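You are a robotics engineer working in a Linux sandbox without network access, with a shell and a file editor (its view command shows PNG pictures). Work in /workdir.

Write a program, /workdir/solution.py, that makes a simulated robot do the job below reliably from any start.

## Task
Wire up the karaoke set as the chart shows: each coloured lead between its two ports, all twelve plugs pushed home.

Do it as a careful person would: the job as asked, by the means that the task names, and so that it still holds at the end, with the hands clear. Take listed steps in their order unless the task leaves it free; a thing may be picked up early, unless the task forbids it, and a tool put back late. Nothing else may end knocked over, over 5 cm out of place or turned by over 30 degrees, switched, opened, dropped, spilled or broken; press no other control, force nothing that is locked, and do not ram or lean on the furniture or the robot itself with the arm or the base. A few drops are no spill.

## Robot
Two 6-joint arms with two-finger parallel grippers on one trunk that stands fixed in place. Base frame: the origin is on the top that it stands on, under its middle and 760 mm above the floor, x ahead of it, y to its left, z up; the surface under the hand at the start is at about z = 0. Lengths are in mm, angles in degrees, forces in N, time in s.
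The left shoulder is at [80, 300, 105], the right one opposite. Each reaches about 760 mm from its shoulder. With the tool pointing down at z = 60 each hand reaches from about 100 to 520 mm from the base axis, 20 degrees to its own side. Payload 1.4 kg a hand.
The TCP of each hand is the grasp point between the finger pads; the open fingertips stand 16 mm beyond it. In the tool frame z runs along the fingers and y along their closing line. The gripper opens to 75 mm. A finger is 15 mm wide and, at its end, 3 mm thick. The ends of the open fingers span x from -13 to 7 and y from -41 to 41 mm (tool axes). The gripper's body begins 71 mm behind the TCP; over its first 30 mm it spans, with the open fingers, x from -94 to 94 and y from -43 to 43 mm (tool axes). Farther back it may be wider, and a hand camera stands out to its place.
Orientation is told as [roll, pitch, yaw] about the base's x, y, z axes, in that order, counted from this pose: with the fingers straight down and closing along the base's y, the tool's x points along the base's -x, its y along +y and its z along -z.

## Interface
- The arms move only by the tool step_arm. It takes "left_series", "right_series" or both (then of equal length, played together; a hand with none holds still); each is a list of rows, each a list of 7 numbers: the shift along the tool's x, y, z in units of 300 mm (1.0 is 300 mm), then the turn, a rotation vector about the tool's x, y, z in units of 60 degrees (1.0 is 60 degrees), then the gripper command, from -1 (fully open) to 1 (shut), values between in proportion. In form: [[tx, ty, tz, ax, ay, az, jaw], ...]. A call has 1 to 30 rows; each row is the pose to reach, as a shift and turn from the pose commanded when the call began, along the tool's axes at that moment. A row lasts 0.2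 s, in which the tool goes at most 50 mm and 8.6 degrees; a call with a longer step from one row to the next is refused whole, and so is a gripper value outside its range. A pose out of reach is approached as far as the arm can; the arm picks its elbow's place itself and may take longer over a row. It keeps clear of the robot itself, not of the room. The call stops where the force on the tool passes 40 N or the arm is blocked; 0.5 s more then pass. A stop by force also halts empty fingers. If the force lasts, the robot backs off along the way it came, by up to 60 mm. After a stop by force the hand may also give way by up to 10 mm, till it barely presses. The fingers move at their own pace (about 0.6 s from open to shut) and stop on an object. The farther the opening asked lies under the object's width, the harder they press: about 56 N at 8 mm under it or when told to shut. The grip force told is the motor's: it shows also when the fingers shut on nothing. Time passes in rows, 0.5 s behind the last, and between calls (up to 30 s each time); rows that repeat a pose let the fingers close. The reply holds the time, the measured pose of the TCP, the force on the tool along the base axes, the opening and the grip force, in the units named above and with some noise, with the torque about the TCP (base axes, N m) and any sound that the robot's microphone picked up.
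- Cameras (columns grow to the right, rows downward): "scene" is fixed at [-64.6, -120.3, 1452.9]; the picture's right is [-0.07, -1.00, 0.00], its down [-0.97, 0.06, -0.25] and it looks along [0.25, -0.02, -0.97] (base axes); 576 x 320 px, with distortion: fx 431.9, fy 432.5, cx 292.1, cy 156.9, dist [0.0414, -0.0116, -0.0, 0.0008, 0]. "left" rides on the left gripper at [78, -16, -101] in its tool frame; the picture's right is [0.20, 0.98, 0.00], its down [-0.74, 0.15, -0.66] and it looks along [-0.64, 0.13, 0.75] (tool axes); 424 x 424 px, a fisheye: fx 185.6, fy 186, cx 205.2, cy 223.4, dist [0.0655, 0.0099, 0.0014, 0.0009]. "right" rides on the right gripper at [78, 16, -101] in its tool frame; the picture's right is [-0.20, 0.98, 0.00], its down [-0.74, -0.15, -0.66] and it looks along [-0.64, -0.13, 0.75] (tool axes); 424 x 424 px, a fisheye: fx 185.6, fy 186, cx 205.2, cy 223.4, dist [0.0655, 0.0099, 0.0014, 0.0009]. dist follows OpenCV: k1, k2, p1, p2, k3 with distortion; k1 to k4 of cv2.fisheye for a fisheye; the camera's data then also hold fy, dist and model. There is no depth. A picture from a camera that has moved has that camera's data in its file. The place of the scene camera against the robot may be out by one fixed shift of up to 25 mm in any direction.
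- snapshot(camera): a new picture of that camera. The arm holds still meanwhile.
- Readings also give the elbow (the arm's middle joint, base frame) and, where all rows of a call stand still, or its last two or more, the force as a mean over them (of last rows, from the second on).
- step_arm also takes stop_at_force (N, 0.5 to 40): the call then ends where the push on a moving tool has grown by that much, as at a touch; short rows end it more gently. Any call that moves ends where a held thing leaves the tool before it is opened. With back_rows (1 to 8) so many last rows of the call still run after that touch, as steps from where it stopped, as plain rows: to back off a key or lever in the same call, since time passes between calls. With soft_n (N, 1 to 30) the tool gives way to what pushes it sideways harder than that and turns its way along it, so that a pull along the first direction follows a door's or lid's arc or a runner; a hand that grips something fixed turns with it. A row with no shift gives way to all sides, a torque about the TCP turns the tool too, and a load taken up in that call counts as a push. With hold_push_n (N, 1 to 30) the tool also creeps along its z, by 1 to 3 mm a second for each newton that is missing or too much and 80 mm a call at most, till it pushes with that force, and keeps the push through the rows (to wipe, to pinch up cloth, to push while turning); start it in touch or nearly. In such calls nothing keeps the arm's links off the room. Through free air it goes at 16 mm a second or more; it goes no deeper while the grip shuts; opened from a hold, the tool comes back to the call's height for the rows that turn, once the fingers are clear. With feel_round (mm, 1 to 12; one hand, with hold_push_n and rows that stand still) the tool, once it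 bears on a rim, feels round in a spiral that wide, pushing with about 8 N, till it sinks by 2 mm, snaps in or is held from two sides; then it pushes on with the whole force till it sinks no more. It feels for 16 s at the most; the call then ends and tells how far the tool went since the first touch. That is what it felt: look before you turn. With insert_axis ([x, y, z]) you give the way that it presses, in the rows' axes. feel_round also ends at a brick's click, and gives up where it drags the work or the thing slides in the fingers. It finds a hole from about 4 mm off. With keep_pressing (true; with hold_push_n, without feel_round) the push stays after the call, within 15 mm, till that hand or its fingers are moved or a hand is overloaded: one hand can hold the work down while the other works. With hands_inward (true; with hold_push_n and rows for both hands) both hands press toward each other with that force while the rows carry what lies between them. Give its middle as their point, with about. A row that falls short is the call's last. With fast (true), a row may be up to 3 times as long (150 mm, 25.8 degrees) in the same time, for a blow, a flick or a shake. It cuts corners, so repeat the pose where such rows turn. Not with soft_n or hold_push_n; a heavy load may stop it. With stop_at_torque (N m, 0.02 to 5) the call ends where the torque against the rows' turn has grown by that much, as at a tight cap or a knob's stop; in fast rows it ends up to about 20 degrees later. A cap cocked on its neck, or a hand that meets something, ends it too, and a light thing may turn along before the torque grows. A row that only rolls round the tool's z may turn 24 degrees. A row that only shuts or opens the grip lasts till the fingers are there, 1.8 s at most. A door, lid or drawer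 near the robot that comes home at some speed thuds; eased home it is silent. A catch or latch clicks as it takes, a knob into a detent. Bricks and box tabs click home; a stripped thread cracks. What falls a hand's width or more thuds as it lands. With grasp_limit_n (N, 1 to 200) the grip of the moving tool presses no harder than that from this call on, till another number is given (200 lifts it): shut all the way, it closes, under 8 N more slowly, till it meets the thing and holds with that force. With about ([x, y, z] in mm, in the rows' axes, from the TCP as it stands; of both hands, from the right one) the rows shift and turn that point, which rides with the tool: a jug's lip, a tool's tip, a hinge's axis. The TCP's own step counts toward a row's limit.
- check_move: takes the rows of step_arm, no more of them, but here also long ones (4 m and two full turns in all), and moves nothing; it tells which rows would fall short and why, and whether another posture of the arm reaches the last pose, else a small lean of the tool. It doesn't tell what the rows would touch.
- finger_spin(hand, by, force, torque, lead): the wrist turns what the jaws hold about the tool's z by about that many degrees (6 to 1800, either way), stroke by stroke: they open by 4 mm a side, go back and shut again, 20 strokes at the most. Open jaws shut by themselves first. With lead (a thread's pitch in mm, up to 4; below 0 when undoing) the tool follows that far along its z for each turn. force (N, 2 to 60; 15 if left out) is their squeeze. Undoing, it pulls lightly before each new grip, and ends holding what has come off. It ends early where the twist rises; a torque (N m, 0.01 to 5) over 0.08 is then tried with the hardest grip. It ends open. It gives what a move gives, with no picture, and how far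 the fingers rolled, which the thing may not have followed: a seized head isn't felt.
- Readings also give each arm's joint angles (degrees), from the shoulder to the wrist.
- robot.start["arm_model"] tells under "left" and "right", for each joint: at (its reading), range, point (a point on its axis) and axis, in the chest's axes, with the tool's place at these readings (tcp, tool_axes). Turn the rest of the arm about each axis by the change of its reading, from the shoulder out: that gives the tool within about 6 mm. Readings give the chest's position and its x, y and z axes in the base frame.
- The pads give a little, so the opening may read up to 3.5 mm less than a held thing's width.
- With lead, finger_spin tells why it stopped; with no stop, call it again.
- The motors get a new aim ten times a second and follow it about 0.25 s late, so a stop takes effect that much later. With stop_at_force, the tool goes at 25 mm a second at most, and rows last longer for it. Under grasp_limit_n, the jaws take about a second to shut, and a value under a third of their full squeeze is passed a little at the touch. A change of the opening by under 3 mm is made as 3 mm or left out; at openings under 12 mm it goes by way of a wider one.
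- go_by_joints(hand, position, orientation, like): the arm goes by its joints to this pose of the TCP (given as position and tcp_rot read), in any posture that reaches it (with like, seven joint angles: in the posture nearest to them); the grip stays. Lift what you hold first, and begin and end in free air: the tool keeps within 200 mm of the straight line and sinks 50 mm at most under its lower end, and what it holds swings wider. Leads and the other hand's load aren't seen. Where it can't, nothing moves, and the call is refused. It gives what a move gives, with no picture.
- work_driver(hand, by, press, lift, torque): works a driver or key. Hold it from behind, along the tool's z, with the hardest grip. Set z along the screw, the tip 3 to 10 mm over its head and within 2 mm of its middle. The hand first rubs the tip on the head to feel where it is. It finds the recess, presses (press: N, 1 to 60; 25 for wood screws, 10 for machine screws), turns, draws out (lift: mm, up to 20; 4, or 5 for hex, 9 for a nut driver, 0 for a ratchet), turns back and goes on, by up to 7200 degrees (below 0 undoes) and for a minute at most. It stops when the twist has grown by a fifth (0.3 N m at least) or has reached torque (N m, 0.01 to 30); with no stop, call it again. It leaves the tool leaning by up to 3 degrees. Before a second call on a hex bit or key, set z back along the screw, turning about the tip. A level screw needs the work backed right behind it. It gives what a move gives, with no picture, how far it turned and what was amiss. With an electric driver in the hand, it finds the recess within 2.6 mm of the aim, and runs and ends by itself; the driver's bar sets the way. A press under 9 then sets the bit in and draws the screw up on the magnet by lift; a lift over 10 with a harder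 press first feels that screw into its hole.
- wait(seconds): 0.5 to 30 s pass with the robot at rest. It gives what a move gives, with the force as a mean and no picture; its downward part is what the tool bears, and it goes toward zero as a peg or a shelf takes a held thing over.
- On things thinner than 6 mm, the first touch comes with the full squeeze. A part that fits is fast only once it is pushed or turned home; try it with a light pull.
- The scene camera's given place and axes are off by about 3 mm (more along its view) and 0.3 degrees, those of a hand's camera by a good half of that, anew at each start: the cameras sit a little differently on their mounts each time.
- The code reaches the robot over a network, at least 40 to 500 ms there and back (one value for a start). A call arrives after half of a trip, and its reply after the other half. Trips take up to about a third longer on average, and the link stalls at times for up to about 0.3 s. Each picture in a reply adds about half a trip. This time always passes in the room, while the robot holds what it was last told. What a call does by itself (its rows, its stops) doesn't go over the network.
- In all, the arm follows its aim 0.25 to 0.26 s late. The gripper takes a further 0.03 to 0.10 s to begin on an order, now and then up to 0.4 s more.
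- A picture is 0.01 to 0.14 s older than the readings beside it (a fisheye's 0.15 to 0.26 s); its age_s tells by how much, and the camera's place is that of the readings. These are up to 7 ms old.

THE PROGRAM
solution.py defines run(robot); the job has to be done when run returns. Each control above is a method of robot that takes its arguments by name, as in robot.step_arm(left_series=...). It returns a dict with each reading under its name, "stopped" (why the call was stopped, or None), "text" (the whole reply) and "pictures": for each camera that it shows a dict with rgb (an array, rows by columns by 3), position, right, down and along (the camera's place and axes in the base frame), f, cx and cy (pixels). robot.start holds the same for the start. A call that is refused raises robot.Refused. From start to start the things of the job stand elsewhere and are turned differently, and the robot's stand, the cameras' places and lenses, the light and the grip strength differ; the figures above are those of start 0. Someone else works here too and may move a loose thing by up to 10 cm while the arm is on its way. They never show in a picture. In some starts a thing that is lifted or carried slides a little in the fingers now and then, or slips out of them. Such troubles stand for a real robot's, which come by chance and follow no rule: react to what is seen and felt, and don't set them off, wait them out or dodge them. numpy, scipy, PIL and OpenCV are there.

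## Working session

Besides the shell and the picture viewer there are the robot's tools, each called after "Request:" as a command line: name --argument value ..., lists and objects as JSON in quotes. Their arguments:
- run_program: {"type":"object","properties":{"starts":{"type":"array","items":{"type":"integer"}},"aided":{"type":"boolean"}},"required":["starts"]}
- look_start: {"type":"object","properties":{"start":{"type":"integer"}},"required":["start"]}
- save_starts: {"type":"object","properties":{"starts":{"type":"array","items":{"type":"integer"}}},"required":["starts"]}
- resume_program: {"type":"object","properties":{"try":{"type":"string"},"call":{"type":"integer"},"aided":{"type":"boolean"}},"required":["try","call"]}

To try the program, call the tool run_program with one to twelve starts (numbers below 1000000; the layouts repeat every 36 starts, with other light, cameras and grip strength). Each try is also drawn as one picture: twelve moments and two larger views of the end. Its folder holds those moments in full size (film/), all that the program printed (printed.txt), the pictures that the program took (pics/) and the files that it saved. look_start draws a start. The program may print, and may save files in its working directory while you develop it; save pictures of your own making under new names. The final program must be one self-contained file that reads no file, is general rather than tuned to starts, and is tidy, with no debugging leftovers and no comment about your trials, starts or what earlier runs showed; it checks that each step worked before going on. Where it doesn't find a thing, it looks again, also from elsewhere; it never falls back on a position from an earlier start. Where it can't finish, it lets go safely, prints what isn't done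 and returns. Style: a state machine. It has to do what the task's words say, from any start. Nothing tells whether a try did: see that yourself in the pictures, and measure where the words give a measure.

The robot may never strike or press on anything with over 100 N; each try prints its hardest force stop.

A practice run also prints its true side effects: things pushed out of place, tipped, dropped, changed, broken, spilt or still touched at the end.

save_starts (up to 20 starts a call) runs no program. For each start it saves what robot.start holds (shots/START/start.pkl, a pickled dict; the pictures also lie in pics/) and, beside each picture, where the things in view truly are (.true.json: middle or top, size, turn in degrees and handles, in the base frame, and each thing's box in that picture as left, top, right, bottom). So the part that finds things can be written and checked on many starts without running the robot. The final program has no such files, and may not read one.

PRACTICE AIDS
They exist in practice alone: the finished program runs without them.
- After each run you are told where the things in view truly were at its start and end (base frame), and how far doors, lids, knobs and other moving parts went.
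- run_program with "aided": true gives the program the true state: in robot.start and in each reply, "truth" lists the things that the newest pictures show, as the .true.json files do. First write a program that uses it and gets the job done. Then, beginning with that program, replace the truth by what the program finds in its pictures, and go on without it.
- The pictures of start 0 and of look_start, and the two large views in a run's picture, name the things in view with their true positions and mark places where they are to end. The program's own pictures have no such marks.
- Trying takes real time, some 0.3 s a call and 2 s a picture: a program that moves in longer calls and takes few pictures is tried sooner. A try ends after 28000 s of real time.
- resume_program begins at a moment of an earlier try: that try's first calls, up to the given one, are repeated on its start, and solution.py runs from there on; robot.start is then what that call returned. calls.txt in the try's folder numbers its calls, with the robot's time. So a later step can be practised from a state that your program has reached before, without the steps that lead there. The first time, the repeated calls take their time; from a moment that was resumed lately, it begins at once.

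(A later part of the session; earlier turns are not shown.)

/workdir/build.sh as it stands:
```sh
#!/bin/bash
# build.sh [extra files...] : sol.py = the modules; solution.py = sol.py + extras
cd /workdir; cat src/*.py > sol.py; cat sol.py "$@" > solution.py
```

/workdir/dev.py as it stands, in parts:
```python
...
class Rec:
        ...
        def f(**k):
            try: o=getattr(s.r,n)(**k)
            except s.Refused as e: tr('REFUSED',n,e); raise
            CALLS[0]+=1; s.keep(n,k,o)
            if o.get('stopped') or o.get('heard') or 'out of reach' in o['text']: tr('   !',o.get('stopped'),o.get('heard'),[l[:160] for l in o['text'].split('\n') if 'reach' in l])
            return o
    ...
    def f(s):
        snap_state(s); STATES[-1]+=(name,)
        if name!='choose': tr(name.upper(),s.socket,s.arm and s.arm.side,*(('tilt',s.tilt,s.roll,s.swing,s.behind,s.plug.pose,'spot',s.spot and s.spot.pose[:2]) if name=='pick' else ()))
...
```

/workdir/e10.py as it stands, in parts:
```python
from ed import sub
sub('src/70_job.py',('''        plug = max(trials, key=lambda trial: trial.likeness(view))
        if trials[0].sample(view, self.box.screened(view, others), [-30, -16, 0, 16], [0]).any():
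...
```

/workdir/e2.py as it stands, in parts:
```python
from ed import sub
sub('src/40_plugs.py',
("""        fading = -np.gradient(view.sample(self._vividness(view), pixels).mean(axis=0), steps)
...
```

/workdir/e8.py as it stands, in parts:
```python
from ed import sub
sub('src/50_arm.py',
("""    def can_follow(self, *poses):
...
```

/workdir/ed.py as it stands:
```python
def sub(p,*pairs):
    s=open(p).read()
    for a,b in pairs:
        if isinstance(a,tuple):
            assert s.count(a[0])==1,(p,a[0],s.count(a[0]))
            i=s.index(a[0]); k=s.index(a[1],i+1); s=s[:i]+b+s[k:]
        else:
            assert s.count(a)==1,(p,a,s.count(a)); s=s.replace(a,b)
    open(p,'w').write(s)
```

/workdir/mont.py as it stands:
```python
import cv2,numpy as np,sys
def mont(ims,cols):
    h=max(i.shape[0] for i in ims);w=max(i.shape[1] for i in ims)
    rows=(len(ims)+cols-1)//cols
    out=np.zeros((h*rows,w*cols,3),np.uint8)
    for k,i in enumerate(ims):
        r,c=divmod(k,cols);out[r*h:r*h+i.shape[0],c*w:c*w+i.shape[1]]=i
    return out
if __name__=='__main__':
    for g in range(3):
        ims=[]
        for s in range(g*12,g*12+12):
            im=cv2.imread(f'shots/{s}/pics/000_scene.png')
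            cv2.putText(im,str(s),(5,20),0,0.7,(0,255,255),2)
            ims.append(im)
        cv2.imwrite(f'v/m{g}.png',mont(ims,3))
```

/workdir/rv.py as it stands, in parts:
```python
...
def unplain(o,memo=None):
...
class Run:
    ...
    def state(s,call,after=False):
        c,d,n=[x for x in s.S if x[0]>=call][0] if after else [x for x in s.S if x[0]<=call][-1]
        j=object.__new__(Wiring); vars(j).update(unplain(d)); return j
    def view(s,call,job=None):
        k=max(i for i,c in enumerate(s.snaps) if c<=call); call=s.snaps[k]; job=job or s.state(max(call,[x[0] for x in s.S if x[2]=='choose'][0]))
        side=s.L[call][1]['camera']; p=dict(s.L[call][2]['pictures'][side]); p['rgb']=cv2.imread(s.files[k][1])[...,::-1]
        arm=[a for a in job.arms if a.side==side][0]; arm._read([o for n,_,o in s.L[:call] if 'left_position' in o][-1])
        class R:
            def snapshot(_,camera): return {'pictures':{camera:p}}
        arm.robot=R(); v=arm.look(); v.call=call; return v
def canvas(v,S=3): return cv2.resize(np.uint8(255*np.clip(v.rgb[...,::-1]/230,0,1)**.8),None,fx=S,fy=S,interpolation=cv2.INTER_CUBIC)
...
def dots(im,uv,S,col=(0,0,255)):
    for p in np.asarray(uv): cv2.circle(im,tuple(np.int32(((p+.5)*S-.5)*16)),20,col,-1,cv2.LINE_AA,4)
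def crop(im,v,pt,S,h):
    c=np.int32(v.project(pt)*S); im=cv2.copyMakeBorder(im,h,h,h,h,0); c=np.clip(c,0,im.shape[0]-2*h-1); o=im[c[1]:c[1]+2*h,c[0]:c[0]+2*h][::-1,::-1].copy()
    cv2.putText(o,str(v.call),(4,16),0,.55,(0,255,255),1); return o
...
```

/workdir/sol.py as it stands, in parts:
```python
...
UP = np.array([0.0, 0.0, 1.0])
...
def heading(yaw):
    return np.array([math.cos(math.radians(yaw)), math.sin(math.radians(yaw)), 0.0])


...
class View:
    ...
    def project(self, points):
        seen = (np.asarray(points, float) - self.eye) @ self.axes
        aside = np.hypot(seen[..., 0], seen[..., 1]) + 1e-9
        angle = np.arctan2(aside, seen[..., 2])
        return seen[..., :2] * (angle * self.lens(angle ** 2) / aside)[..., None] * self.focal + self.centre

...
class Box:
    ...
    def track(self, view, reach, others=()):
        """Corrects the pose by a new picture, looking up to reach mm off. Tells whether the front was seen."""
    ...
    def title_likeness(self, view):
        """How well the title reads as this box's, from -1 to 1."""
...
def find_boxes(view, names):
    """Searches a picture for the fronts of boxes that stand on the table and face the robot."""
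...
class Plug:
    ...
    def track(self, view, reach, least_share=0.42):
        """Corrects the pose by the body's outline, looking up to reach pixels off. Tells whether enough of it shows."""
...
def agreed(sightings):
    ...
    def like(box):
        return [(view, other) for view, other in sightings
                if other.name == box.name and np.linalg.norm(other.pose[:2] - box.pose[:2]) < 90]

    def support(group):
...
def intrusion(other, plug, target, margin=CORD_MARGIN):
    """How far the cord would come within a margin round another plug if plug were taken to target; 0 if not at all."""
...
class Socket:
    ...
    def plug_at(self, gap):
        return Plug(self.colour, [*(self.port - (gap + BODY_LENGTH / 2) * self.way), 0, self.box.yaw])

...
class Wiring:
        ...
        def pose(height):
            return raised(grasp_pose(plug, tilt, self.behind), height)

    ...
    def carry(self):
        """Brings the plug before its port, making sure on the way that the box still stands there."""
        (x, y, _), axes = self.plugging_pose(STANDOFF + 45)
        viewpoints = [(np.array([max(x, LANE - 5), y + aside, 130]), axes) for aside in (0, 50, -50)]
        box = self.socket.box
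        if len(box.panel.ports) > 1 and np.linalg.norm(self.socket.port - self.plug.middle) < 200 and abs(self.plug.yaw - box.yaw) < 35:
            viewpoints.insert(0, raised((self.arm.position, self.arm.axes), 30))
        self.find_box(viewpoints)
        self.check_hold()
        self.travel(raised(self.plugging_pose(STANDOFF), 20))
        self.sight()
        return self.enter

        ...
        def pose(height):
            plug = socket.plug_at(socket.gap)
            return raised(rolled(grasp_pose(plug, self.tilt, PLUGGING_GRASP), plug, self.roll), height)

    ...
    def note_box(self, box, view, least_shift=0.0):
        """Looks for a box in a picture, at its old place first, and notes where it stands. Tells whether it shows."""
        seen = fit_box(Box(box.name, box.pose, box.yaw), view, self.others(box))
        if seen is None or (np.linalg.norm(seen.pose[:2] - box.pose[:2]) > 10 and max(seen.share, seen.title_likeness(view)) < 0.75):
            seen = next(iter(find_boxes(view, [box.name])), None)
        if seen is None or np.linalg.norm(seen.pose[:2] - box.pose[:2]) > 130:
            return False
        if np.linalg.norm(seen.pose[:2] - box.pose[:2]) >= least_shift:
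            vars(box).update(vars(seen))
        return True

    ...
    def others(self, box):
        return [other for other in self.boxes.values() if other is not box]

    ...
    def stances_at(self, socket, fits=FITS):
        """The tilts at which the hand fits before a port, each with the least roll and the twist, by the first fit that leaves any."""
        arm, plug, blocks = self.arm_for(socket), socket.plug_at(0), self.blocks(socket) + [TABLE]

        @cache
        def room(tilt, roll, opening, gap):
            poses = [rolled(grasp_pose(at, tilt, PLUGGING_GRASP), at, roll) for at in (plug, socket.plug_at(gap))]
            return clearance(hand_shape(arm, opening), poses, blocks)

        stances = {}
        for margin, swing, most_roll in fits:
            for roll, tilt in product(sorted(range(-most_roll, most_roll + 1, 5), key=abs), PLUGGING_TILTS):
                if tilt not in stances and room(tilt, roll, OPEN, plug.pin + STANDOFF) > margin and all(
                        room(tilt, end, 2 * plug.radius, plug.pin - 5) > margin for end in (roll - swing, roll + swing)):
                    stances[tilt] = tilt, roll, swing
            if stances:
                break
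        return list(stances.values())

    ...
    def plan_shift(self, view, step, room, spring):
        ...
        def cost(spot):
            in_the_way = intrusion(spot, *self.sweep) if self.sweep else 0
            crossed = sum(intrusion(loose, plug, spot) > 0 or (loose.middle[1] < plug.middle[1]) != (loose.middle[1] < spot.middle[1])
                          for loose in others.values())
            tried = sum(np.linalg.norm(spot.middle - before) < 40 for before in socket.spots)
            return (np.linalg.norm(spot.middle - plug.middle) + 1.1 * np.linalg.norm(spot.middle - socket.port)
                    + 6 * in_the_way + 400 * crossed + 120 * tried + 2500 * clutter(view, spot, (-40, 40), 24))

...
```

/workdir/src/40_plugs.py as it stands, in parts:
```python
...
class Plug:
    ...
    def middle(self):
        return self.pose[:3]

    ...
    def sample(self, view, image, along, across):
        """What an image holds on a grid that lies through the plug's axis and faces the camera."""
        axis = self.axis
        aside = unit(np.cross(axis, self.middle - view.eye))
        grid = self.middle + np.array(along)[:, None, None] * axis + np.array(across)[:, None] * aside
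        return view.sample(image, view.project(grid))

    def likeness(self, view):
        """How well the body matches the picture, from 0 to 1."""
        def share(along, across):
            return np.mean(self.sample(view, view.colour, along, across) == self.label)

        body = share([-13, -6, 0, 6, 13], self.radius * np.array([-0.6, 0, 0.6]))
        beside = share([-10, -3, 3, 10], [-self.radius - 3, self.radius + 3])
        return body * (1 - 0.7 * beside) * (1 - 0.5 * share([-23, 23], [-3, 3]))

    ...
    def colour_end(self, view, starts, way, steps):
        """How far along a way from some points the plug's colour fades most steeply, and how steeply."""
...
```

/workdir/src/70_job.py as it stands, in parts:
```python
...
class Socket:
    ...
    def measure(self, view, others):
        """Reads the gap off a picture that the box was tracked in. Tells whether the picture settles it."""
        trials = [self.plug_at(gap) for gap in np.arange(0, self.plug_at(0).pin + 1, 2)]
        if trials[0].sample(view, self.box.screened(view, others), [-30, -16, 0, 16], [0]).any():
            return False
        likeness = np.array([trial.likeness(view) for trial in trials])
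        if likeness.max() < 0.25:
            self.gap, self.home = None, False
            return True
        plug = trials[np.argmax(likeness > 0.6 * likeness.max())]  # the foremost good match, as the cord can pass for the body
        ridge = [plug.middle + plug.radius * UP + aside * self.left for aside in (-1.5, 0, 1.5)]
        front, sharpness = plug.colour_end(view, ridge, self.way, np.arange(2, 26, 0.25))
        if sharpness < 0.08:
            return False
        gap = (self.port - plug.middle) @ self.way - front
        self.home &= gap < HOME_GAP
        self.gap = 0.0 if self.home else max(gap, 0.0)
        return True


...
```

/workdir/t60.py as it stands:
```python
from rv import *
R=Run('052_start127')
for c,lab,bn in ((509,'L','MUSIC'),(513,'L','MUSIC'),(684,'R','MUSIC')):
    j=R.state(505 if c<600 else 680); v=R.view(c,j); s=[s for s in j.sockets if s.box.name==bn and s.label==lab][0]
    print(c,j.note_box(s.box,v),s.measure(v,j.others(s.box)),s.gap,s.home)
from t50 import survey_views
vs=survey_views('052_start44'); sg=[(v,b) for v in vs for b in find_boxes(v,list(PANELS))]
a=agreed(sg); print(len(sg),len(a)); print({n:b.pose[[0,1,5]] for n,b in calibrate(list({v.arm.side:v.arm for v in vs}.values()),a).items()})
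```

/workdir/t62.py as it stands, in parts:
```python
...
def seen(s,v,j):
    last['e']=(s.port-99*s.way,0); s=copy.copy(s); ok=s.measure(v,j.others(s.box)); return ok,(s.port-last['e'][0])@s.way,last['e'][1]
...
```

```bash
cd /workdir; cat > t63.py <<'E'
exec(open('t62.py').read().split('for name in')[0])
from collections import Counter
for name in sys.argv[1:]:
    R=Run(name); cur=None; C=Counter()
    for line in open(R.d+'/trace.txt'):
        m=re.match(r'\s*(\d+)\s+measure (.*?) (True|False) (\S+) seen (\S+) sharp (\S+)',line)
        if not m: continue
        c=int(m[1]); 
        if cur!=c:
            j=R.state(c-1); v=R.view(c,j); cur=c; j.note_box(j.socket.box,v)
        s=[s for s in j.sockets if s.box is j.socket.box and s.label==m[2]][0]
        ok,g,sh=seen(s,v,j)
        for d in ((3,6,9,13) if s.plug_at(0).pin<20 else (3,6,10,14,20,29)):
            p=s.box.pose.copy(); s.box.pose=p+[*(d*s.way),0,0,0]; s.box.screened=lambda v,o:np.zeros_like(v.hidden); ok2,g2,sh2=seen(s,v,j); s.box.pose=p; del s.box.screened
            C[(d,'unsettled' if not ok2 else 'ok' if abs(g2-g-d)<2.5 else 'off %.0f'%(g2-g-d))]+=1
    print(name,sorted(C.items()))
E
python t63.py 054_start51 054_start60 & python t63.py 054_start63 054_start64; wait; grep -n "def screened" -A14 src/30_faces.py
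```

```text
054_start51 [((3, 'ok'), 30), ((6, 'ok'), 30), ((9, 'ok'), 12), ((10, 'ok'), 18), ((13, 'ok'), 12), ((14, 'ok'), 16), ((14, 'unsettled'), 2), ((20, 'off -3'), 1), ((20, 'unsettled'), 17), ((29, 'ok'), 3), ((29, 'unsettled'), 15)]
054_start60 [((3, 'ok'), 30), ((6, 'ok'), 30), ((9, 'ok'), 11), ((10, 'ok'), 19), ((13, 'ok'), 11), ((14, 'off -3'), 1), ((14, 'off -4'), 1), ((14, 'ok'), 15), ((14, 'unsettled'), 2), ((20, 'ok'), 1), ((20, 'unsettled'), 18), ((29, 'ok'), 3), ((29, 'unsettled'), 16)]
054_start63 [((3, 'ok'), 30), ((6, 'ok'), 30), ((9, 'ok'), 12), ((10, 'ok'), 18), ((13, 'ok'), 12), ((14, 'ok'), 17), ((14, 'unsettled'), 1), ((20, 'off -3'), 1), ((20, 'unsettled'), 17), ((29, 'off -3'), 1), ((29, 'unsettled'), 17)]
054_start64 [((3, 'ok'), 30), ((6, 'ok'), 30), ((9, 'ok'), 11), ((10, 'ok'), 19), ((13, 'ok'), 11), ((14, 'ok'), 17), ((14, 'unsettled'), 2), ((20, 'unsettled'), 19), ((29, 'off -3'), 1), ((29, 'ok'), 1), ((29, 'unsettled'), 17)]
157:    def screened(self, view, others):
158-        """Marks the pixels in which the hand or another box comes before this box's front."""
159-        mask = view.hidden.copy()
160-        for other in others:
161-            corners = other.corners()
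162-            depth = (corners - self.pose[:3]) @ self.inward
163-            if depth.min() < -5:
164-                view.cover(mask, corners - np.maximum(depth, 0)[:, None] * self.inward)
165-        return mask
166-
167-    def track(self, view, reach, others=()):
168-        """Corrects the pose by a new picture, looking up to reach mm off. Tells whether the front was seen."""
169-        trial = copy.copy(self)
170-        moved = 0 if self.seen_from is None else np.linalg.norm(view.eye - self.seen_from)
171-        covariance = self.covariance + np.diag([0.7 + 0.04 * moved] * 3 + [0.3 + 0.012 * moved] * 3) ** 2
```

```bash
cd /workdir; cat > e11.py <<'E'
from ed import sub
sub('src/70_job.py',(('''        likeness = np.array([trial.likeness(view) for trial in trials])''','''        if sharpness < 0.08:'''),
'''        trials = [trial for trial in trials if trial.likeness(view) > 0.25]
        if not trials:
            self.gap, self.home = None, False
            return True
        plug = next((trial for trial in trials if trial.shows_front(view)), trials[0])
        front, sharpness = plug.colour_end(view, plug.ridge(0), self.way, np.arange(8, 24, 0.25))
'''))
sub('src/40_plugs.py',('''    def likeness(self, view):''','''    def ridge(self, ahead):
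        """Points across the top of the body, so far ahead of its middle."""
        return self.middle + ahead * self.axis + self.radius * UP + np.outer([-1.5, 0, 1.5], heading(self.yaw + 90))

    def shows_front(self, view):
        """Tells whether the plug's colour reaches nearly to the front end of the body."""
        return np.all(view.sample(view.colour, view.project(self.ridge(12))[None]) == self.label)

    def likeness(self, view):'''))
E
python e11.py; ./build.sh dev.py; sed -i 's/        if ok:$/        if 0:/' t62.py
(python t62.py 054_start41 054_start51 054_start60 052_start40 052_start50 049_start45 > o1.txt 2>&1; python t63.py 054_start51 054_start60 >> o1.txt ) &  python t62.py 054_start63 054_start64 054_start70 052_start127 049_start47 049_start59 > o2.txt 2>&1; python t63.py 054_start63 054_start64 054_start41 >> o2.txt; wait; cat o1.txt o2.txt
```

```text
054_start41 902 MUSIC R old True 9.5 0.09 new True 0.5 0.10
054_start41 928 MUSIC R old True 3.0 0.08 new True 0.9 0.13
054_start41 954 MUSIC R old True 2.5 0.10 new True 1.0 0.13
054_start41 1005 MUSIC R old False 11.3 0.02 new True 0.3 0.14
054_start41 1009 MUSIC R old True 1.8 0.10 new True -0.4 0.12
054_start41 1034 MUSIC R old True 2.4 0.10 new True 0.4 0.13
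054_start41 60 measures; shifted: 0 off by >1.5: 0 []
054_start51 30 measures; shifted: 0 off by >1.5: 0 []
054_start60 30 measures; shifted: 0 off by >1.5: 0 []
052_start40 315 MIC 2 old True 0.2 0.09 new False 7.8 0.04
052_start40 416 MIC 2 old False 16.8 0.06 new True 0.3 0.12
052_start40 724 MIC 2 old False 23.5 0.06 new True 0.4 0.12
052_start40 728 MIC 2 old False 26.9 0.07 new True -0.1 0.12
052_start40 732 MIC 2 old False 23.1 0.05 new True 0.7 0.12
052_start40 32 measures; shifted: 0 off by >1.5: 0 []
052_start50 30 measures; shifted: 0 off by >1.5: 0 []
049_start45 30 measures; shifted: 0 off by >1.5: 0 []
054_start51 [((3, 'ok'), 30), ((6, 'ok'), 30), ((9, 'ok'), 12), ((10, 'ok'), 18), ((13, 'ok'), 12), ((14, 'ok'), 18), ((20, 'ok'), 18), ((29, 'ok'), 18)]
054_start60 [((3, 'ok'), 30), ((6, 'ok'), 30), ((9, 'ok'), 11), ((10, 'ok'), 19), ((13, 'ok'), 11), ((14, 'ok'), 19), ((20, 'ok'), 19), ((29, 'ok'), 19)]
054_start63 30 measures; shifted: 0 off by >1.5: 0 []
054_start64 30 measures; shifted: 0 off by >1.5: 0 []
054_start70 30 measures; shifted: 0 off by >1.5: 0 []
052_start127 509 L old False 17.6 0.04 new False 99.0 0.00
052_start127 513 L old True 99.0 0.00 new False 99.0 0.00
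052_start127 29 measures; shifted: 0 off by >1.5: 0 []
049_start47 30 measures; shifted: 0 off by >1.5: 0 []
049_start59 30 measures; shifted: 0 off by >1.5: 0 []
054_start63 [((3, 'ok'), 30), ((6, 'ok'), 30), ((9, 'ok'), 12), ((10, 'ok'), 18), ((13, 'ok'), 12), ((14, 'ok'), 18), ((20, 'ok'), 18), ((29, 'ok'), 18)]
054_start64 [((3, 'ok'), 30), ((6, 'ok'), 30), ((9, 'ok'), 11), ((10, 'ok'), 19), ((13, 'ok'), 11), ((14, 'ok'), 19), ((20, 'ok'), 19), ((29, 'ok'), 19)]
054_start41 [((3, 'ok'), 60), ((6, 'ok'), 60), ((9, 'ok'), 29), ((10, 'ok'), 31), ((13, 'ok'), 29), ((14, 'ok'), 31), ((20, 'ok'), 31), ((29, 'ok'), 31)]
```

```bash
cd /workdir; cat > t64.py <<'E'
from rv import *
import sys
ims=[]; tot=0
for name in sys.argv[2:]:
    try: R=Run(name)
    except Exception as e: print(name,e); continue
    for c,d,n in R.S:
        if n!='pick': continue
        j=object.__new__(Wiring); vars(j).update(unplain(d))
        sn=[x for x in R.snaps if x>c]
        if not sn: continue
        nxt=min([x[0] for x in R.S if x[0]>c]+[10**6])
        if sn[0]>nxt: continue
        v=R.view(sn[0],j); p=j.plug; p.covariance = p.covariance + np.diag([0, 0, 1.5, 5, 0]) ** 2; p.track(v,8); tot+=1
        al=np.arange(0,16+p.pin+1,1.0)
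        lab=p.sample(v,v.colour,al,[-2,0,2]); f=((lab>0)&(lab!=p.label)).all(axis=1)
        if f.sum()>=2:
            print(name,c,p.colour,p.middle,'at',al[f],'spot',j.spot is not None,flush=True)
            im=canvas(v,3); dots(im,v.project([p.middle,p.tip]),3); o=crop(im,v,p.middle+10*p.axis,3,150); cv2.putText(o,name,(60,16),0,.5,(0,255,255),1); ims.append(o)
print(tot,'picks'); cv2.imwrite(sys.argv[1],mont(ims,4))
E
python t64.py v/a.png 054_start41 054_start51 054_start60 052_start40 052_start50 049_start45 $(ls runs | grep ^045) > o1.txt 2>&1 &  python t64.py v/b.png 054_start63 054_start64 054_start70 052_start127 049_start47 049_start59 $(ls runs | grep ^046) > o2.txt 2>&1; wait; cat o1.txt o2.txt
```

```text
054_start41 391 purple [ 222.1 -272.3    3. ] at [19. 20. 21. 22. 23.] spot True
052_start40 272 green [243.5 -27.4   9.5] at [37. 38. 39. 40. 41. 42. 43. 44. 45. 46.] spot False
045_start53 441 green [325.3 350.1   8.2] at [11. 12. 13. 14. 15. 16. 17. 18. 19.] spot False
170 picks
049_start59 216 purple [ 244.  -259.1    6.6] at [4. 5. 6.] spot True
147 picks
```

```bash
cd /workdir; cat src/00_head.py src/10_geometry.py src/30_faces.py; python chk.py; awk 'length>130{print FILENAME": "FNR": "length}' sol.py; wc -l sol.py
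```

```text
"""Wires up the karaoke set."""
import copy
import math
from functools import cache
from itertools import islice, product

import cv2
import numpy as np
from scipy.spatial.transform import Rotation

# ---------------------------------------------------------------- geometry

UP = np.array([0.0, 0.0, 1.0])
TOOL_DOWN = np.diag([-1.0, 1.0, -1.0])


def unit(vector):
    return vector / np.linalg.norm(vector, axis=-1, keepdims=True)


def turn(degrees):
    """The rotation matrix of a rotation vector."""
    return Rotation.from_rotvec(np.array(degrees, float), degrees=True).as_matrix()


def turn_of(matrix):
    """The rotation vector of a rotation matrix."""
    return Rotation.from_matrix(matrix).as_rotvec(degrees=True)


def tool_axes(tilt, yaw):
    """Axes of a tool that faces along yaw, its fingers swung forward by tilt."""
    return turn([0, 0, yaw]) @ turn([0, -tilt, 0]) @ TOOL_DOWN


def heading(yaw):
    return np.array([math.cos(math.radians(yaw)), math.sin(math.radians(yaw)), 0.0])


def yaw_of(vector):
    return math.degrees(math.atan2(vector[1], vector[0]))


def between(corners, count=5):
    """The corners of a convex body together with points on all lines between them."""
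    corners = np.array(corners, float)
    share = np.linspace(0, 1, count)[:, None, None, None]
    return (corners[:, None] * share + corners[None] * (1 - share)).reshape(-1, 3)


def disc(radius):
    return cv2.getStructuringElement(cv2.MORPH_ELLIPSE, (2 * radius + 1, 2 * radius + 1))


def peak_offset(before, top, after):
    """Where a parabola through three samples peaks, counted from the middle one."""
    return (before - after) / min(2 * (before - 2 * top + after), -1e-9)


def robust_fit(misfit, prior, start):
    """Minimises |misfit(x)|^2 + |prior(x)|^2, discounting outliers among the misfits.

    Returns x, its covariance and the misfits that remain."""
    x = np.array(start, float)
    steps = 1e-3 * np.eye(len(x))
    for scale in (12, 6, 3, 2, 2, 2):
        def stacked(at):
            return np.concatenate([misfit(at), prior(at)])

        rest, values = misfit(x), stacked(x)
        weight = np.ones(len(values))
        weight[:len(rest)] = 1 / (1 + (rest / scale) ** 2)
        slope = np.array([stacked(x + step) - values for step in steps]).T / 1e-3
        covariance = np.linalg.inv(slope.T @ (weight[:, None] * slope))
        x -= covariance @ slope.T @ (weight * values)
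    return x, covariance, misfit(x)


# ---------------------------------------------------------------- the boxes

# Capitals as pen strokes, 69 high: the width of each and its lines as x, y, x, y, ...
GLYPHS = {
    " ": (28, []),
    "1": (56, [[11, 52, 30, 65, 30, 5], [12, 5, 47, 5]]),
    "2": (56, [[10, 54, 18, 64, 37, 64, 44, 55, 42, 43, 10, 12, 10, 5, 46, 5]]),
    "A": (72, [[9, 0, 33, 69, 39, 69, 63, 0], [20, 23, 52, 23]]),
    "B": (72, [[46, 36, 61, 28, 61, 13, 48, 6, 14, 6, 14, 63, 46, 63, 57, 57, 57, 44, 46, 36, 14, 36]]),
    "C": (72, [[60, 52, 51, 62, 30, 64, 15, 54, 11, 35, 15, 15, 30, 5, 51, 6, 62, 18]]),
    "E": (67, [[58, 6, 14, 6, 14, 63, 56, 63], [14, 35, 53, 35]]),
    "F": (61, [[14, 0, 14, 63, 52, 63], [14, 32, 51, 32]]),
    "G": (78, [[62, 53, 53, 63, 30, 64, 15, 54, 11, 35, 15, 15, 30, 5, 52, 5, 66, 13, 66, 31, 45, 31]]),
    "H": (72, [[14, 0, 14, 69], [58, 0, 58, 69], [14, 35, 58, 35]]),
    "I": (28, [[14, 0, 14, 69]]),
    "L": (61, [[14, 69, 14, 6, 53, 6]]),
    "M": (83, [[13, 0, 13, 69, 19, 69, 42, 2, 64, 69, 70, 69, 70, 0]]),
    "N": (72, [[13, 0, 13, 69, 17, 69, 55, 0, 59, 0, 59, 69]]),
    "O": (78, [[48, 64, 30, 64, 15, 54, 11, 35, 15, 15, 30, 5, 48, 5, 63, 15, 67, 35, 63, 54, 48, 64]]),
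    "R": (72, [[14, 0, 14, 63, 48, 63, 60, 56, 60, 40, 48, 32, 14, 32], [42, 32, 62, 0]]),
    "S": (67, [[54, 54, 46, 64, 22, 64, 13, 55, 15, 43, 52, 28, 56, 16, 46, 5, 20, 5, 10, 16]]),
    "T": (61, [[7, 63, 54, 63], [30, 63, 30, 0]]),
    "U": (72, [[13, 69, 13, 20, 22, 6, 48, 6, 58, 20, 58, 69]]),
    "X": (67, [[9, 0, 57, 69], [58, 0, 10, 69]]),
}
PORT_HEIGHT = 30.0
ART_SCALE = 2
ART_MARGIN = 20


def lettering(text):
    """The text in white on black, capitals 69 pixels high, the first row at the foot."""
    image = np.zeros((70, sum(GLYPHS[letter][0] for letter in text)), np.uint8)
    left = 0
    for letter in text:
        width, strokes = GLYPHS[letter]
        cv2.polylines(image, [np.int32(stroke).reshape(-1, 2) + [left, 0] for stroke in strokes], False, 255, 13)
        left += width
    return np.float32(image) / 255


class Panel:
    """What the front of a box looks like, in mm: a to the right and b up from the middle of its row of ports."""

    def __init__(self, half_width, foot, top, depth, ports, words, tones, cone=None):
        self.half_width, self.foot, self.top, self.depth = half_width, foot, top, depth
        self.ports, self.tones = {label: a for label, (a, _) in ports.items()}, tones
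        self.pitch = np.diff(list(self.ports.values()))[:1]  # the step from port to port, if there are several
        self.corner = np.array([-round(half_width), round(foot)]) - ART_MARGIN
        size = (np.array([round(half_width), round(top)]) + ART_MARGIN - self.corner) * ART_SCALE + 1
        self.grid = np.dstack(np.meshgrid(*map(np.arange, size))) / ART_SCALE + self.corner
        self.art = np.ones(size[::-1], np.float32)
        self.patches, self.edges = [], []
        for a, bore in ports.values():
            self._paint_disc((a, 0), 9, tones["socket"])
            self._paint_disc((a, 0), bore + 1.4, tones["ring"])
            self._paint_disc((a, 0), bore, tones["socket"] * 0.7)
            self.patches.append(((a, 0), (11, 11)))
        self.title = [self._paint_word(*word) for word in words][0]
        for a in np.linspace(12 - half_width, half_width - 12, round(half_width / 10)):
            self.edges += [((a, foot), (0, -1)), ((a, top), (0, 1))]
        for b in np.linspace(foot + 12, top - 12, round((top - foot) / 20)):
            self.edges += [((-half_width, b), (-1, 0)), ((half_width, b), (1, 0))]
        if cone:
            b, radius = cone
            self._paint_disc((0, b), radius, tones["cone"])
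            for angle in np.radians(np.arange(0, 360, 30)):
                self.patches.append(((radius * math.cos(angle), b + radius * math.sin(angle)), (7, 7)))

    def _paint_disc(self, centre, radius, tone):
        inside = (radius - np.linalg.norm(self.grid - centre, axis=2)) * ART_SCALE + 0.5
        self.art += np.float32(np.clip(inside, 0, 1) * (tone - self.art))

    def _paint_word(self, text, a, b, height):
        image, scale = np.pad(lettering(text), 20), 69 / height
        place = (self.grid - (a, b)) * scale + (np.array(image.shape[::-1]) - 1) / 2
        ink = cv2.remap(cv2.GaussianBlur(image, (0, 0), 0.2 * scale), np.float32(place), None, cv2.INTER_LINEAR)
        self.art += ink * (self.tones["ink"] - self.art)
        width = (image.shape[1] - 40) / scale
        count = math.ceil(width / 24)
        for piece in range(count):
            self.patches.append(((a + width * ((piece + 0.5) / count - 0.5), b), (width / count / 2 + 2, height / 2 + 2)))
        return self.window((a, b), (max(width / 2 + 3, 24), height / 2 + 2))

    def window(self, centre, half):
        """The slice of the art round a place."""
        low, high = (np.round((np.array(centre) + side * np.array(half) - self.corner) * ART_SCALE).astype(int)
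                     for side in (-1, 1))
        return np.s_[low[1]:high[1] + 1, low[0]:high[0] + 1]


LARGE_BORE, SMALL_BORE = 3.3, 1.8
LIGHT_PANEL = {"ink": 0.2, "socket": 0.15, "ring": 0.55}
GREY_PANEL = {"ink": 2.7, "socket": 0.45, "ring": 1.15}
DARK_PANEL = {"ink": 3.5, "socket": 0.7, "ring": 1.6, "cone": 0.6}


def source_panel(title, labels, bore):
    words = [(title, -0.25, 32.2, 10.55), (labels[0], -30.25, 17, 9), (labels[1], 29.75, 17, 9)]
    return Panel(74.3, -24.5, 44.4, 130, {labels[0]: (-30, bore), labels[1]: (30, bore)}, words, GREY_PANEL)


def speaker_panel(title):
    words = [(title, -0.25, 131.7, 10.6), ("IN", -0.25, 17, 8.8)]
    return Panel(54.2, -24.6, 144.6, 120, {"IN": (0, LARGE_BORE)}, words, DARK_PANEL, cone=(75, 44.5))


def mixer_panel():
    ports = {"OUT L": (-100, LARGE_BORE), "MIC 1": (-60, LARGE_BORE), "MIC 2": (-20, LARGE_BORE),
             "MUSIC L": (20, SMALL_BORE), "MUSIC R": (60, SMALL_BORE), "OUT R": (100, LARGE_BORE)}
    heights = {"OUT": 8.0, "MIC": 8.55, "MUSIC": 5.8}
    words = [(label, a - 0.25, 16.8, heights[label.split()[0]]) for label, (a, _) in ports.items()]
    return Panel(123.5, -23.5, 63.5, 110, ports, [("ECHO MIXER", -0.25, 51.7, 10.5)] + words, LIGHT_PANEL)


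PANELS = {"MIXER": mixer_panel(), "LEFT": speaker_panel("LEFT"), "RIGHT": speaker_panel("RIGHT"),
          "MICS": source_panel("MICS", "AB", LARGE_BORE), "MUSIC": source_panel("MUSIC", "LR", SMALL_BORE)}


class Box:
    """A box. The pose is the middle of its row of ports and three angles: roll, pitch and the yaw of the way in."""

    def __init__(self, name, place, yaw, spread=(15, 15, 2, 1.5, 1.5, 5)):
        self.name, self.panel = name, PANELS[name]
        self.pose = np.array([*place[:2], PORT_HEIGHT, 0, 0, yaw], float)
        self.covariance = np.diag(spread) ** 2.0
        self.seen_from = None
        self.share = 0.0  # how much of the print in plain view was found in the last picture

    @staticmethod
    def frame(pose):
        """The front's origin and its axes to the right, up and inward."""
        inward, left, up = Rotation.from_euler("xyz", pose[3:], degrees=True).as_matrix().T
        return pose[:3], -left, up, inward

    @property
    def yaw(self):
        return self.pose[5]

    @property
    def inward(self):
        return self.frame(self.pose)[3]

    def place(self, ab):
        origin, right, up, _ = self.frame(self.pose)
        ab = np.asarray(ab, float)
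        return origin + ab[..., :1] * right + ab[..., 1:] * up

    def port(self, label):
        return self.place([self.panel.ports[label], 0])

    def corners(self):
        panel = self.panel
        front = self.place(list(product((-panel.half_width, panel.half_width), (panel.foot, panel.top))))
        return np.vstack([front, front + panel.depth * self.inward])

    def screened(self, view, others):
        """Marks the pixels in which the hand or another box comes before this box's front."""
        mask = view.hidden.copy()
        for other in others:
            corners = other.corners()
            depth = (corners - self.pose[:3]) @ self.inward
            if depth.min() < -5:
                view.cover(mask, corners - np.maximum(depth, 0)[:, None] * self.inward)
        return mask

    def track(self, view, reach, others=()):
        """Corrects the pose by a new picture, looking up to reach mm off. Tells whether the front was seen."""
        trial = copy.copy(self)
        moved = 0 if self.seen_from is None else np.linalg.norm(view.eye - self.seen_from)
        covariance = self.covariance + np.diag([0.7 + 0.04 * moved] * 3 + [0.3 + 0.012 * moved] * 3) ** 2
        stiffness = np.linalg.cholesky(np.linalg.inv(covariance)).T
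        blind = self.screened(view, others) | cv2.dilate(np.uint8(view.colour > 0), disc(2))
        for radius in [r for r in (16, 8) if r < 2 * reach] + [4, 2.5]:
            marks, score, share = trial._marks(view, blind, radius)
            if len(marks) < 4 or (score < 0.6 and (radius > 4 or self.seen_from is None)):
                return False
            places, rays, weights = map(np.array, zip(*marks))

            def misfit(pose):
                origin, right, up, inward = self.frame(pose)
                hits = view.eye - origin + rays * ((origin - view.eye) @ inward / (rays @ inward))[:, None]
                return np.sum((hits @ np.array([right, up]).T - places) * weights, axis=1)

            trial.pose, trial.covariance, rest = robust_fit(misfit, lambda pose: stiffness @ (pose - self.pose), trial.pose)
        if np.mean(np.abs(rest) < 3) < 0.6:
            return False
        self.pose, self.covariance, self.seen_from, self.share = trial.pose, trial.covariance, view.eye, share
        return True

    def is_in_plain_view(self, view):
        sight = self.pose[:3] - view.eye
        hidden = view.sample(view.hidden, view.project(self.place(self.panel.grid[::20, ::20])))
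        return np.linalg.norm(sight) < 330 and unit(sight) @ self.inward > 0.6 and hidden.mean() < 0.3

    def title_likeness(self, view):
        """How well the title reads as this box's, from -1 to 1."""
        panel = self.panel
        places = panel.grid[panel.title]
        pixels = view.project(self.place(places))
        clear = view.sample(view.hidden, pixels) == 0
        if clear.mean() < 0.7:
            return 0.0
        art = cv2.GaussianBlur(panel.art, (0, 0), 0.7 * self._grain(view, places.mean(axis=(0, 1))) * ART_SCALE)[panel.title]
        image = view.sample(view.grey, pixels)
        parts = [part / (cv2.blur(part, (41, 81)) + 1e-3) for part in (art, image)]
        return np.corrcoef(*[(part - part.mean(axis=1, keepdims=True))[clear] for part in parts])[0, 1]

    def _marks(self, view, blind, radius):
        """Finds print and edges near where they are expected.

        Each mark is a place on the panel, the ray that shows it and the direction and weight in which it counts."""
        panel = self.panel
        pixels = view.project(self.place(panel.grid))
        image, clear = view.sample(view.grey, pixels), view.sample(blind, pixels) == 0
        found, score, plain = [], 0.0, []
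        for centre, half in panel.patches:
            grain = self._grain(view, centre)
            match = self._match_patch(image, clear, centre, half, radius, grain)
            if grain < 2.5 and clear[panel.window(centre, half)].mean() > 0.8:
                plain.append(bool(match) and np.linalg.norm(match[1]) < 1.5)
            if match:
                likeness, shift, directions = match
                found += [(centre, shift, direction) for direction in directions]
                score += likeness ** 2 * len(directions) / 2
        for centre, outward in panel.edges:
            at_foot = outward == (0, -1)  # the box's shadow blurs this edge
            if radius <= (4 if at_foot else 8):
                shift = self._match_edge(view, image, clear, centre, np.array(outward), radius)
                if shift is not None:
                    found.append((centre, shift, (0.09 if at_foot else 0.6) * np.array(outward)))
        return [(centre, unit(self.place(centre + shift) - view.eye),
                 direction / math.hypot(0.12, 0.15 * self._grain(view, centre)))
                for centre, shift, direction in found], score, sum(plain) / (len(plain) + 1)

    def _grain(self, view, place):
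        """How many mm of the panel one pixel covers."""
        sight = self.place(place) - view.eye
        return np.linalg.norm(sight) / view.focal[0] / math.sqrt(max(unit(sight) @ self.inward, 0.01))

    def _match_patch(self, image, clear, centre, half, radius, grain):
        panel = self.panel
        window, margin = panel.window(centre, half), round(radius * ART_SCALE)
        around = tuple(slice(part.start - margin, part.stop + margin) for part in window)
        if grain > 3.2 or clear[window].mean() < 0.25:
            return None
        art = cv2.GaussianBlur(panel.art[around], (0, 0), 0.7 * grain * ART_SCALE)
        middle = np.s_[margin:-margin, margin:-margin]
        if radius > 4:
            scores = cv2.matchTemplate(image[around], art[middle], cv2.TM_CCOEFF_NORMED)
        else:
            scores = cv2.matchTemplate(art, image[window], cv2.TM_CCOEFF_NORMED, mask=np.uint8(clear[window]))[::-1, ::-1]
        scores = np.where(np.abs(scores) <= 1, scores, 0)
        steps = np.arange(-margin, margin + 1) / margin
        row, column = np.unravel_index(np.argmax(scores - 0.05 * np.add.outer(steps ** 2, steps ** 2)), scores.shape)
        if not (0 < row < 2 * margin and 0 < column < 2 * margin) or scores[row, column] < 0.7:
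            return None
        near = scores[row - 1:row + 2, column - 1:column + 2]
        slope = np.array([near[1, 2] - near[1, 0], near[2, 1] - near[0, 1]]) / 2
        twist = (near[0, 0] + near[2, 2] - near[0, 2] - near[2, 0]) / 4
        bend = -np.array([[near[1, 0] + near[1, 2] - 2 * near[1, 1], twist], [twist, near[0, 1] + near[2, 1] - 2 * near[1, 1]]])
        sharpness, axes = np.linalg.eigh(bend)
        firm = [(value, axis) for value, axis in zip(sharpness, axes.T) if value > max(0.15 * sharpness[1], 1e-4)]
        fine = sum(axis * np.clip(slope @ axis / value, -1, 1) for value, axis in firm)
        trust = math.sqrt(clear[window].mean()) * min(1.0, 0.35 / math.sqrt(1.001 - near[1, 1] ** 2))
        return near[1, 1], (np.array([column, row]) - margin + fine) / ART_SCALE, [trust * axis for _, axis in firm]

    def _match_edge(self, view, image, clear, centre, outward, radius):
        """The shift to the first step in brightness on the way out; those beyond it belong to other things."""
        _, right, up, inward = self.frame(self.pose)
        sight, grain = view.eye - self.place(centre), self._grain(view, centre)
        wall = self.panel.depth * (sight @ (outward[0] * right + outward[1] * up)) / (self.panel.depth - sight @ inward)
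        window = self.panel.window(centre, np.where(outward == 0, 7, radius + 1.5))
        if grain > 3.2 or not clear[window].all() or 0 < wall < radius + 3:
            return None
        profile = image[window].mean(axis=abs(outward[1]))[::outward.sum()]
        step = np.gradient(cv2.GaussianBlur(profile[None], (0, 0), 1.0)[0]) * ART_SCALE * grain
        step = -step if self.panel.tones["ink"] < 1 else np.abs(step)
        peaks = [at for at in range(2, len(step) - 2) if step[at] >= max(5, 0.2 * step.max(), step[at - 1], step[at + 1])]
        if not peaks or step[:2].max() > 0.6 * step[peaks[0]]:
            return None
        best = peaks[0]
        return self.panel.grid[window].mean(axis=(0, 1)) - centre + outward * (
            best + peak_offset(*step[best - 1:best + 2]) - (len(step) - 1) / 2) / ART_SCALE


def fit_box(guess, view, others=()):
    """The box as a picture shows it near a guess, or None. A row of like ports also fits one port off, so that is tried too."""
    def merit(box):
        return box.share + box.title_likeness(view) - np.linalg.norm(box.pose[:2] - guess.pose[:2]) / 200

    fits = []
    for reach, aside in product((8, 16), (0, *guess.panel.pitch, *-guess.panel.pitch)):
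        box = copy.copy(guess)
        box.pose = np.append(guess.place([aside, 0]), guess.pose[3:])
        if box.track(view, reach, others):
            fits.append(box)
            if merit(box) > 1.2:
                break
    return max(fits, key=merit, default=None)


def fine_detail(image):
    """What is left of a picture of 2 mm a pixel without its grain and its shading."""
    return cv2.GaussianBlur(image, (0, 0), 1.3) - cv2.GaussianBlur(image, (0, 0), 4)


def find_boxes(view, names):
    """Searches a picture for the fronts of boxes that stand on the table and face the robot."""
    patterns, hits = {}, {name: [] for name in names}
    for name in names:
        panel = PANELS[name]
        half = np.array([panel.half_width, (panel.top - panel.foot) / 2]) - 5
        window = panel.window((0, (panel.top + panel.foot) / 2), half)
        thinned = np.s_[::2 * ART_SCALE, ::2 * ART_SCALE]
        patterns[name] = (fine_detail(cv2.blur(panel.art, (3, 3))[window][thinned]), panel.grid[window][0, 0])
    a, b = np.meshgrid(np.arange(-320, 321, 2.0), np.arange(-42, 165, 2.0))
    shade = np.log(view.grey.clip(0) + 25)
    blind = view.hidden | cv2.dilate(np.uint8(view.colour > 0), disc(1))
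    for yaw, distance in product(range(-24, 25, 8), np.geomspace(150, 400, 26)):
        plane = Box(names[0], view.eye + distance * heading(yaw), yaw)
        coarse = view.project(plane.place(np.dstack([a, b])[::4, ::4]))
        pixels = view.sample(np.float32(coarse), np.dstack([a - a[0, 0], b - b[0, 0]]) / 8)
        detail = fine_detail(view.sample(shade, pixels)) * (cv2.dilate(view.sample(blind, pixels), disc(4)) == 0)
        for name, (pattern, corner) in patterns.items():
            strip = detail[:len(pattern) + 22]
            power = cv2.matchTemplate(strip ** 2, np.ones_like(pattern), cv2.TM_CCORR) + 2e-4 * pattern.size
            scores = cv2.matchTemplate(strip, pattern, cv2.TM_CCORR) / np.sqrt(power * np.sum(pattern ** 2))
            row, column = np.unravel_index(scores.argmax(), scores.shape)
            hits[name].append((scores.max(), yaw, list(plane.place([a[row, column], b[row, column]] - corner)[:2])))
    found = []
    for name in names:
        tried = []
        for score, yaw, place in sorted(hits[name], reverse=True):
            if score < 0.3 or len(tried) == 3:
                break
            if all(math.dist(place, other) > 30 for other in tried):
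                tried.append(place)
                box = fit_box(Box(name, place, yaw, spread=(30, 30, 10, 3, 3, 10)), view)
                if box and (box.title_likeness(view) > 0.75 or (name == "MIXER" and box.share > 0.8)):
                    found.append(box)
                    break
    return [box for box in found if not any(
        np.linalg.norm(other.pose[:3] - box.pose[:3]) < 60 and other.title_likeness(view) > box.title_likeness(view)
        for other in found)]


undefined set()
unused set()
attrs set()
unused defs {'__str__'}
sol.py: 1454: 136
sol.py: 1603: 133
sol.py: 1663: 135
sol.py: 1723: 134
1862 sol.py
```

```bash
cd /workdir; cat > e12.py <<'E'
from ed import sub
sub('src/70_job.py',('''        box = self.socket.box
        if len(box.panel.ports) > 1 and np.linalg.norm(self.socket.port - self.plug.middle) < 200 and abs(self.plug.yaw - box.yaw) < 35:
''','''        box, distance = self.socket.box, np.linalg.norm(self.socket.port - self.plug.middle)
        if len(box.panel.ports) > 1 and distance < 200 and abs(self.plug.yaw - box.yaw) < 35:
'''),
('''        if seen is None or (np.linalg.norm(seen.pose[:2] - box.pose[:2]) > 10 and max(seen.share, seen.title_likeness(view)) < 0.75):
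            seen = next(iter(find_boxes(view, [box.name])), None)
        if seen is None or np.linalg.norm(seen.pose[:2] - box.pose[:2]) > 130:
            return False
        if np.linalg.norm(seen.pose[:2] - box.pose[:2]) >= least_shift:
''','''        if seen is None or (seen.offset(box) > 10 and max(seen.share, seen.title_likeness(view)) < 0.75):
            seen = next(iter(find_boxes(view, [box.name])), None)
        if seen is None or seen.offset(box) > 130:
            return False
        if seen.offset(box) >= least_shift:
'''),
('''"""The tilts at which the hand fits before a port, each with the least roll and the twist, by the first fit that leaves any."""''',
'''"""The ways (tilt, least roll, twist) in which the hand fits before a port, by the first fit that leaves any."""'''),
('''            crossed = sum(intrusion(loose, plug, spot) > 0 or (loose.middle[1] < plug.middle[1]) != (loose.middle[1] < spot.middle[1])
                          for loose in others.values())
''','''            low, high = sorted((plug.middle[1], spot.middle[1]))
            crossed = sum(intrusion(loose, plug, spot) > 0 or low <= loose.middle[1] < high for loose in others.values())
'''))
sub('src/30_faces.py',('''    def corners(self):''','''    def offset(self, other):
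        """How far apart two sightings put a box."""
        return np.linalg.norm(self.pose[:2] - other.pose[:2])

    def corners(self):'''),
('''box.title_likeness(view) - np.linalg.norm(box.pose[:2] - guess.pose[:2]) / 200''','''box.title_likeness(view) - box.offset(guess) / 200'''))
sub('src/50_arm.py',('''        return [(view, other) for view, other in sightings
                if other.name == box.name and np.linalg.norm(other.pose[:2] - box.pose[:2]) < 90]
''','''        return [(view, other) for view, other in sightings if other.name == box.name and other.offset(box) < 90]
'''))
E
python e12.py; ./build.sh dev.py; python chk.py; awk 'length>130{print FILENAME": "FNR": "length}' sol.py; python t60.py; cp -r src old/src_v13
```

```text
undefined set()
unused set()
attrs set()
unused defs {'__str__'}
509 True False 0.0 True
513 True False 0.0 True
684 True True 0.0 True
28 27
{'MIXER': array([ 359.3, -151.3,   -0.5]), 'LEFT': array([442.5, 233.1,  -1.1]), 'RIGHT': array([ 459.5, -537.2,  -18.3]), 'MICS': array([413. ,  73.1,   1. ]), 'MUSIC': array([ 509.1, -334.2,   -2.5])}
```

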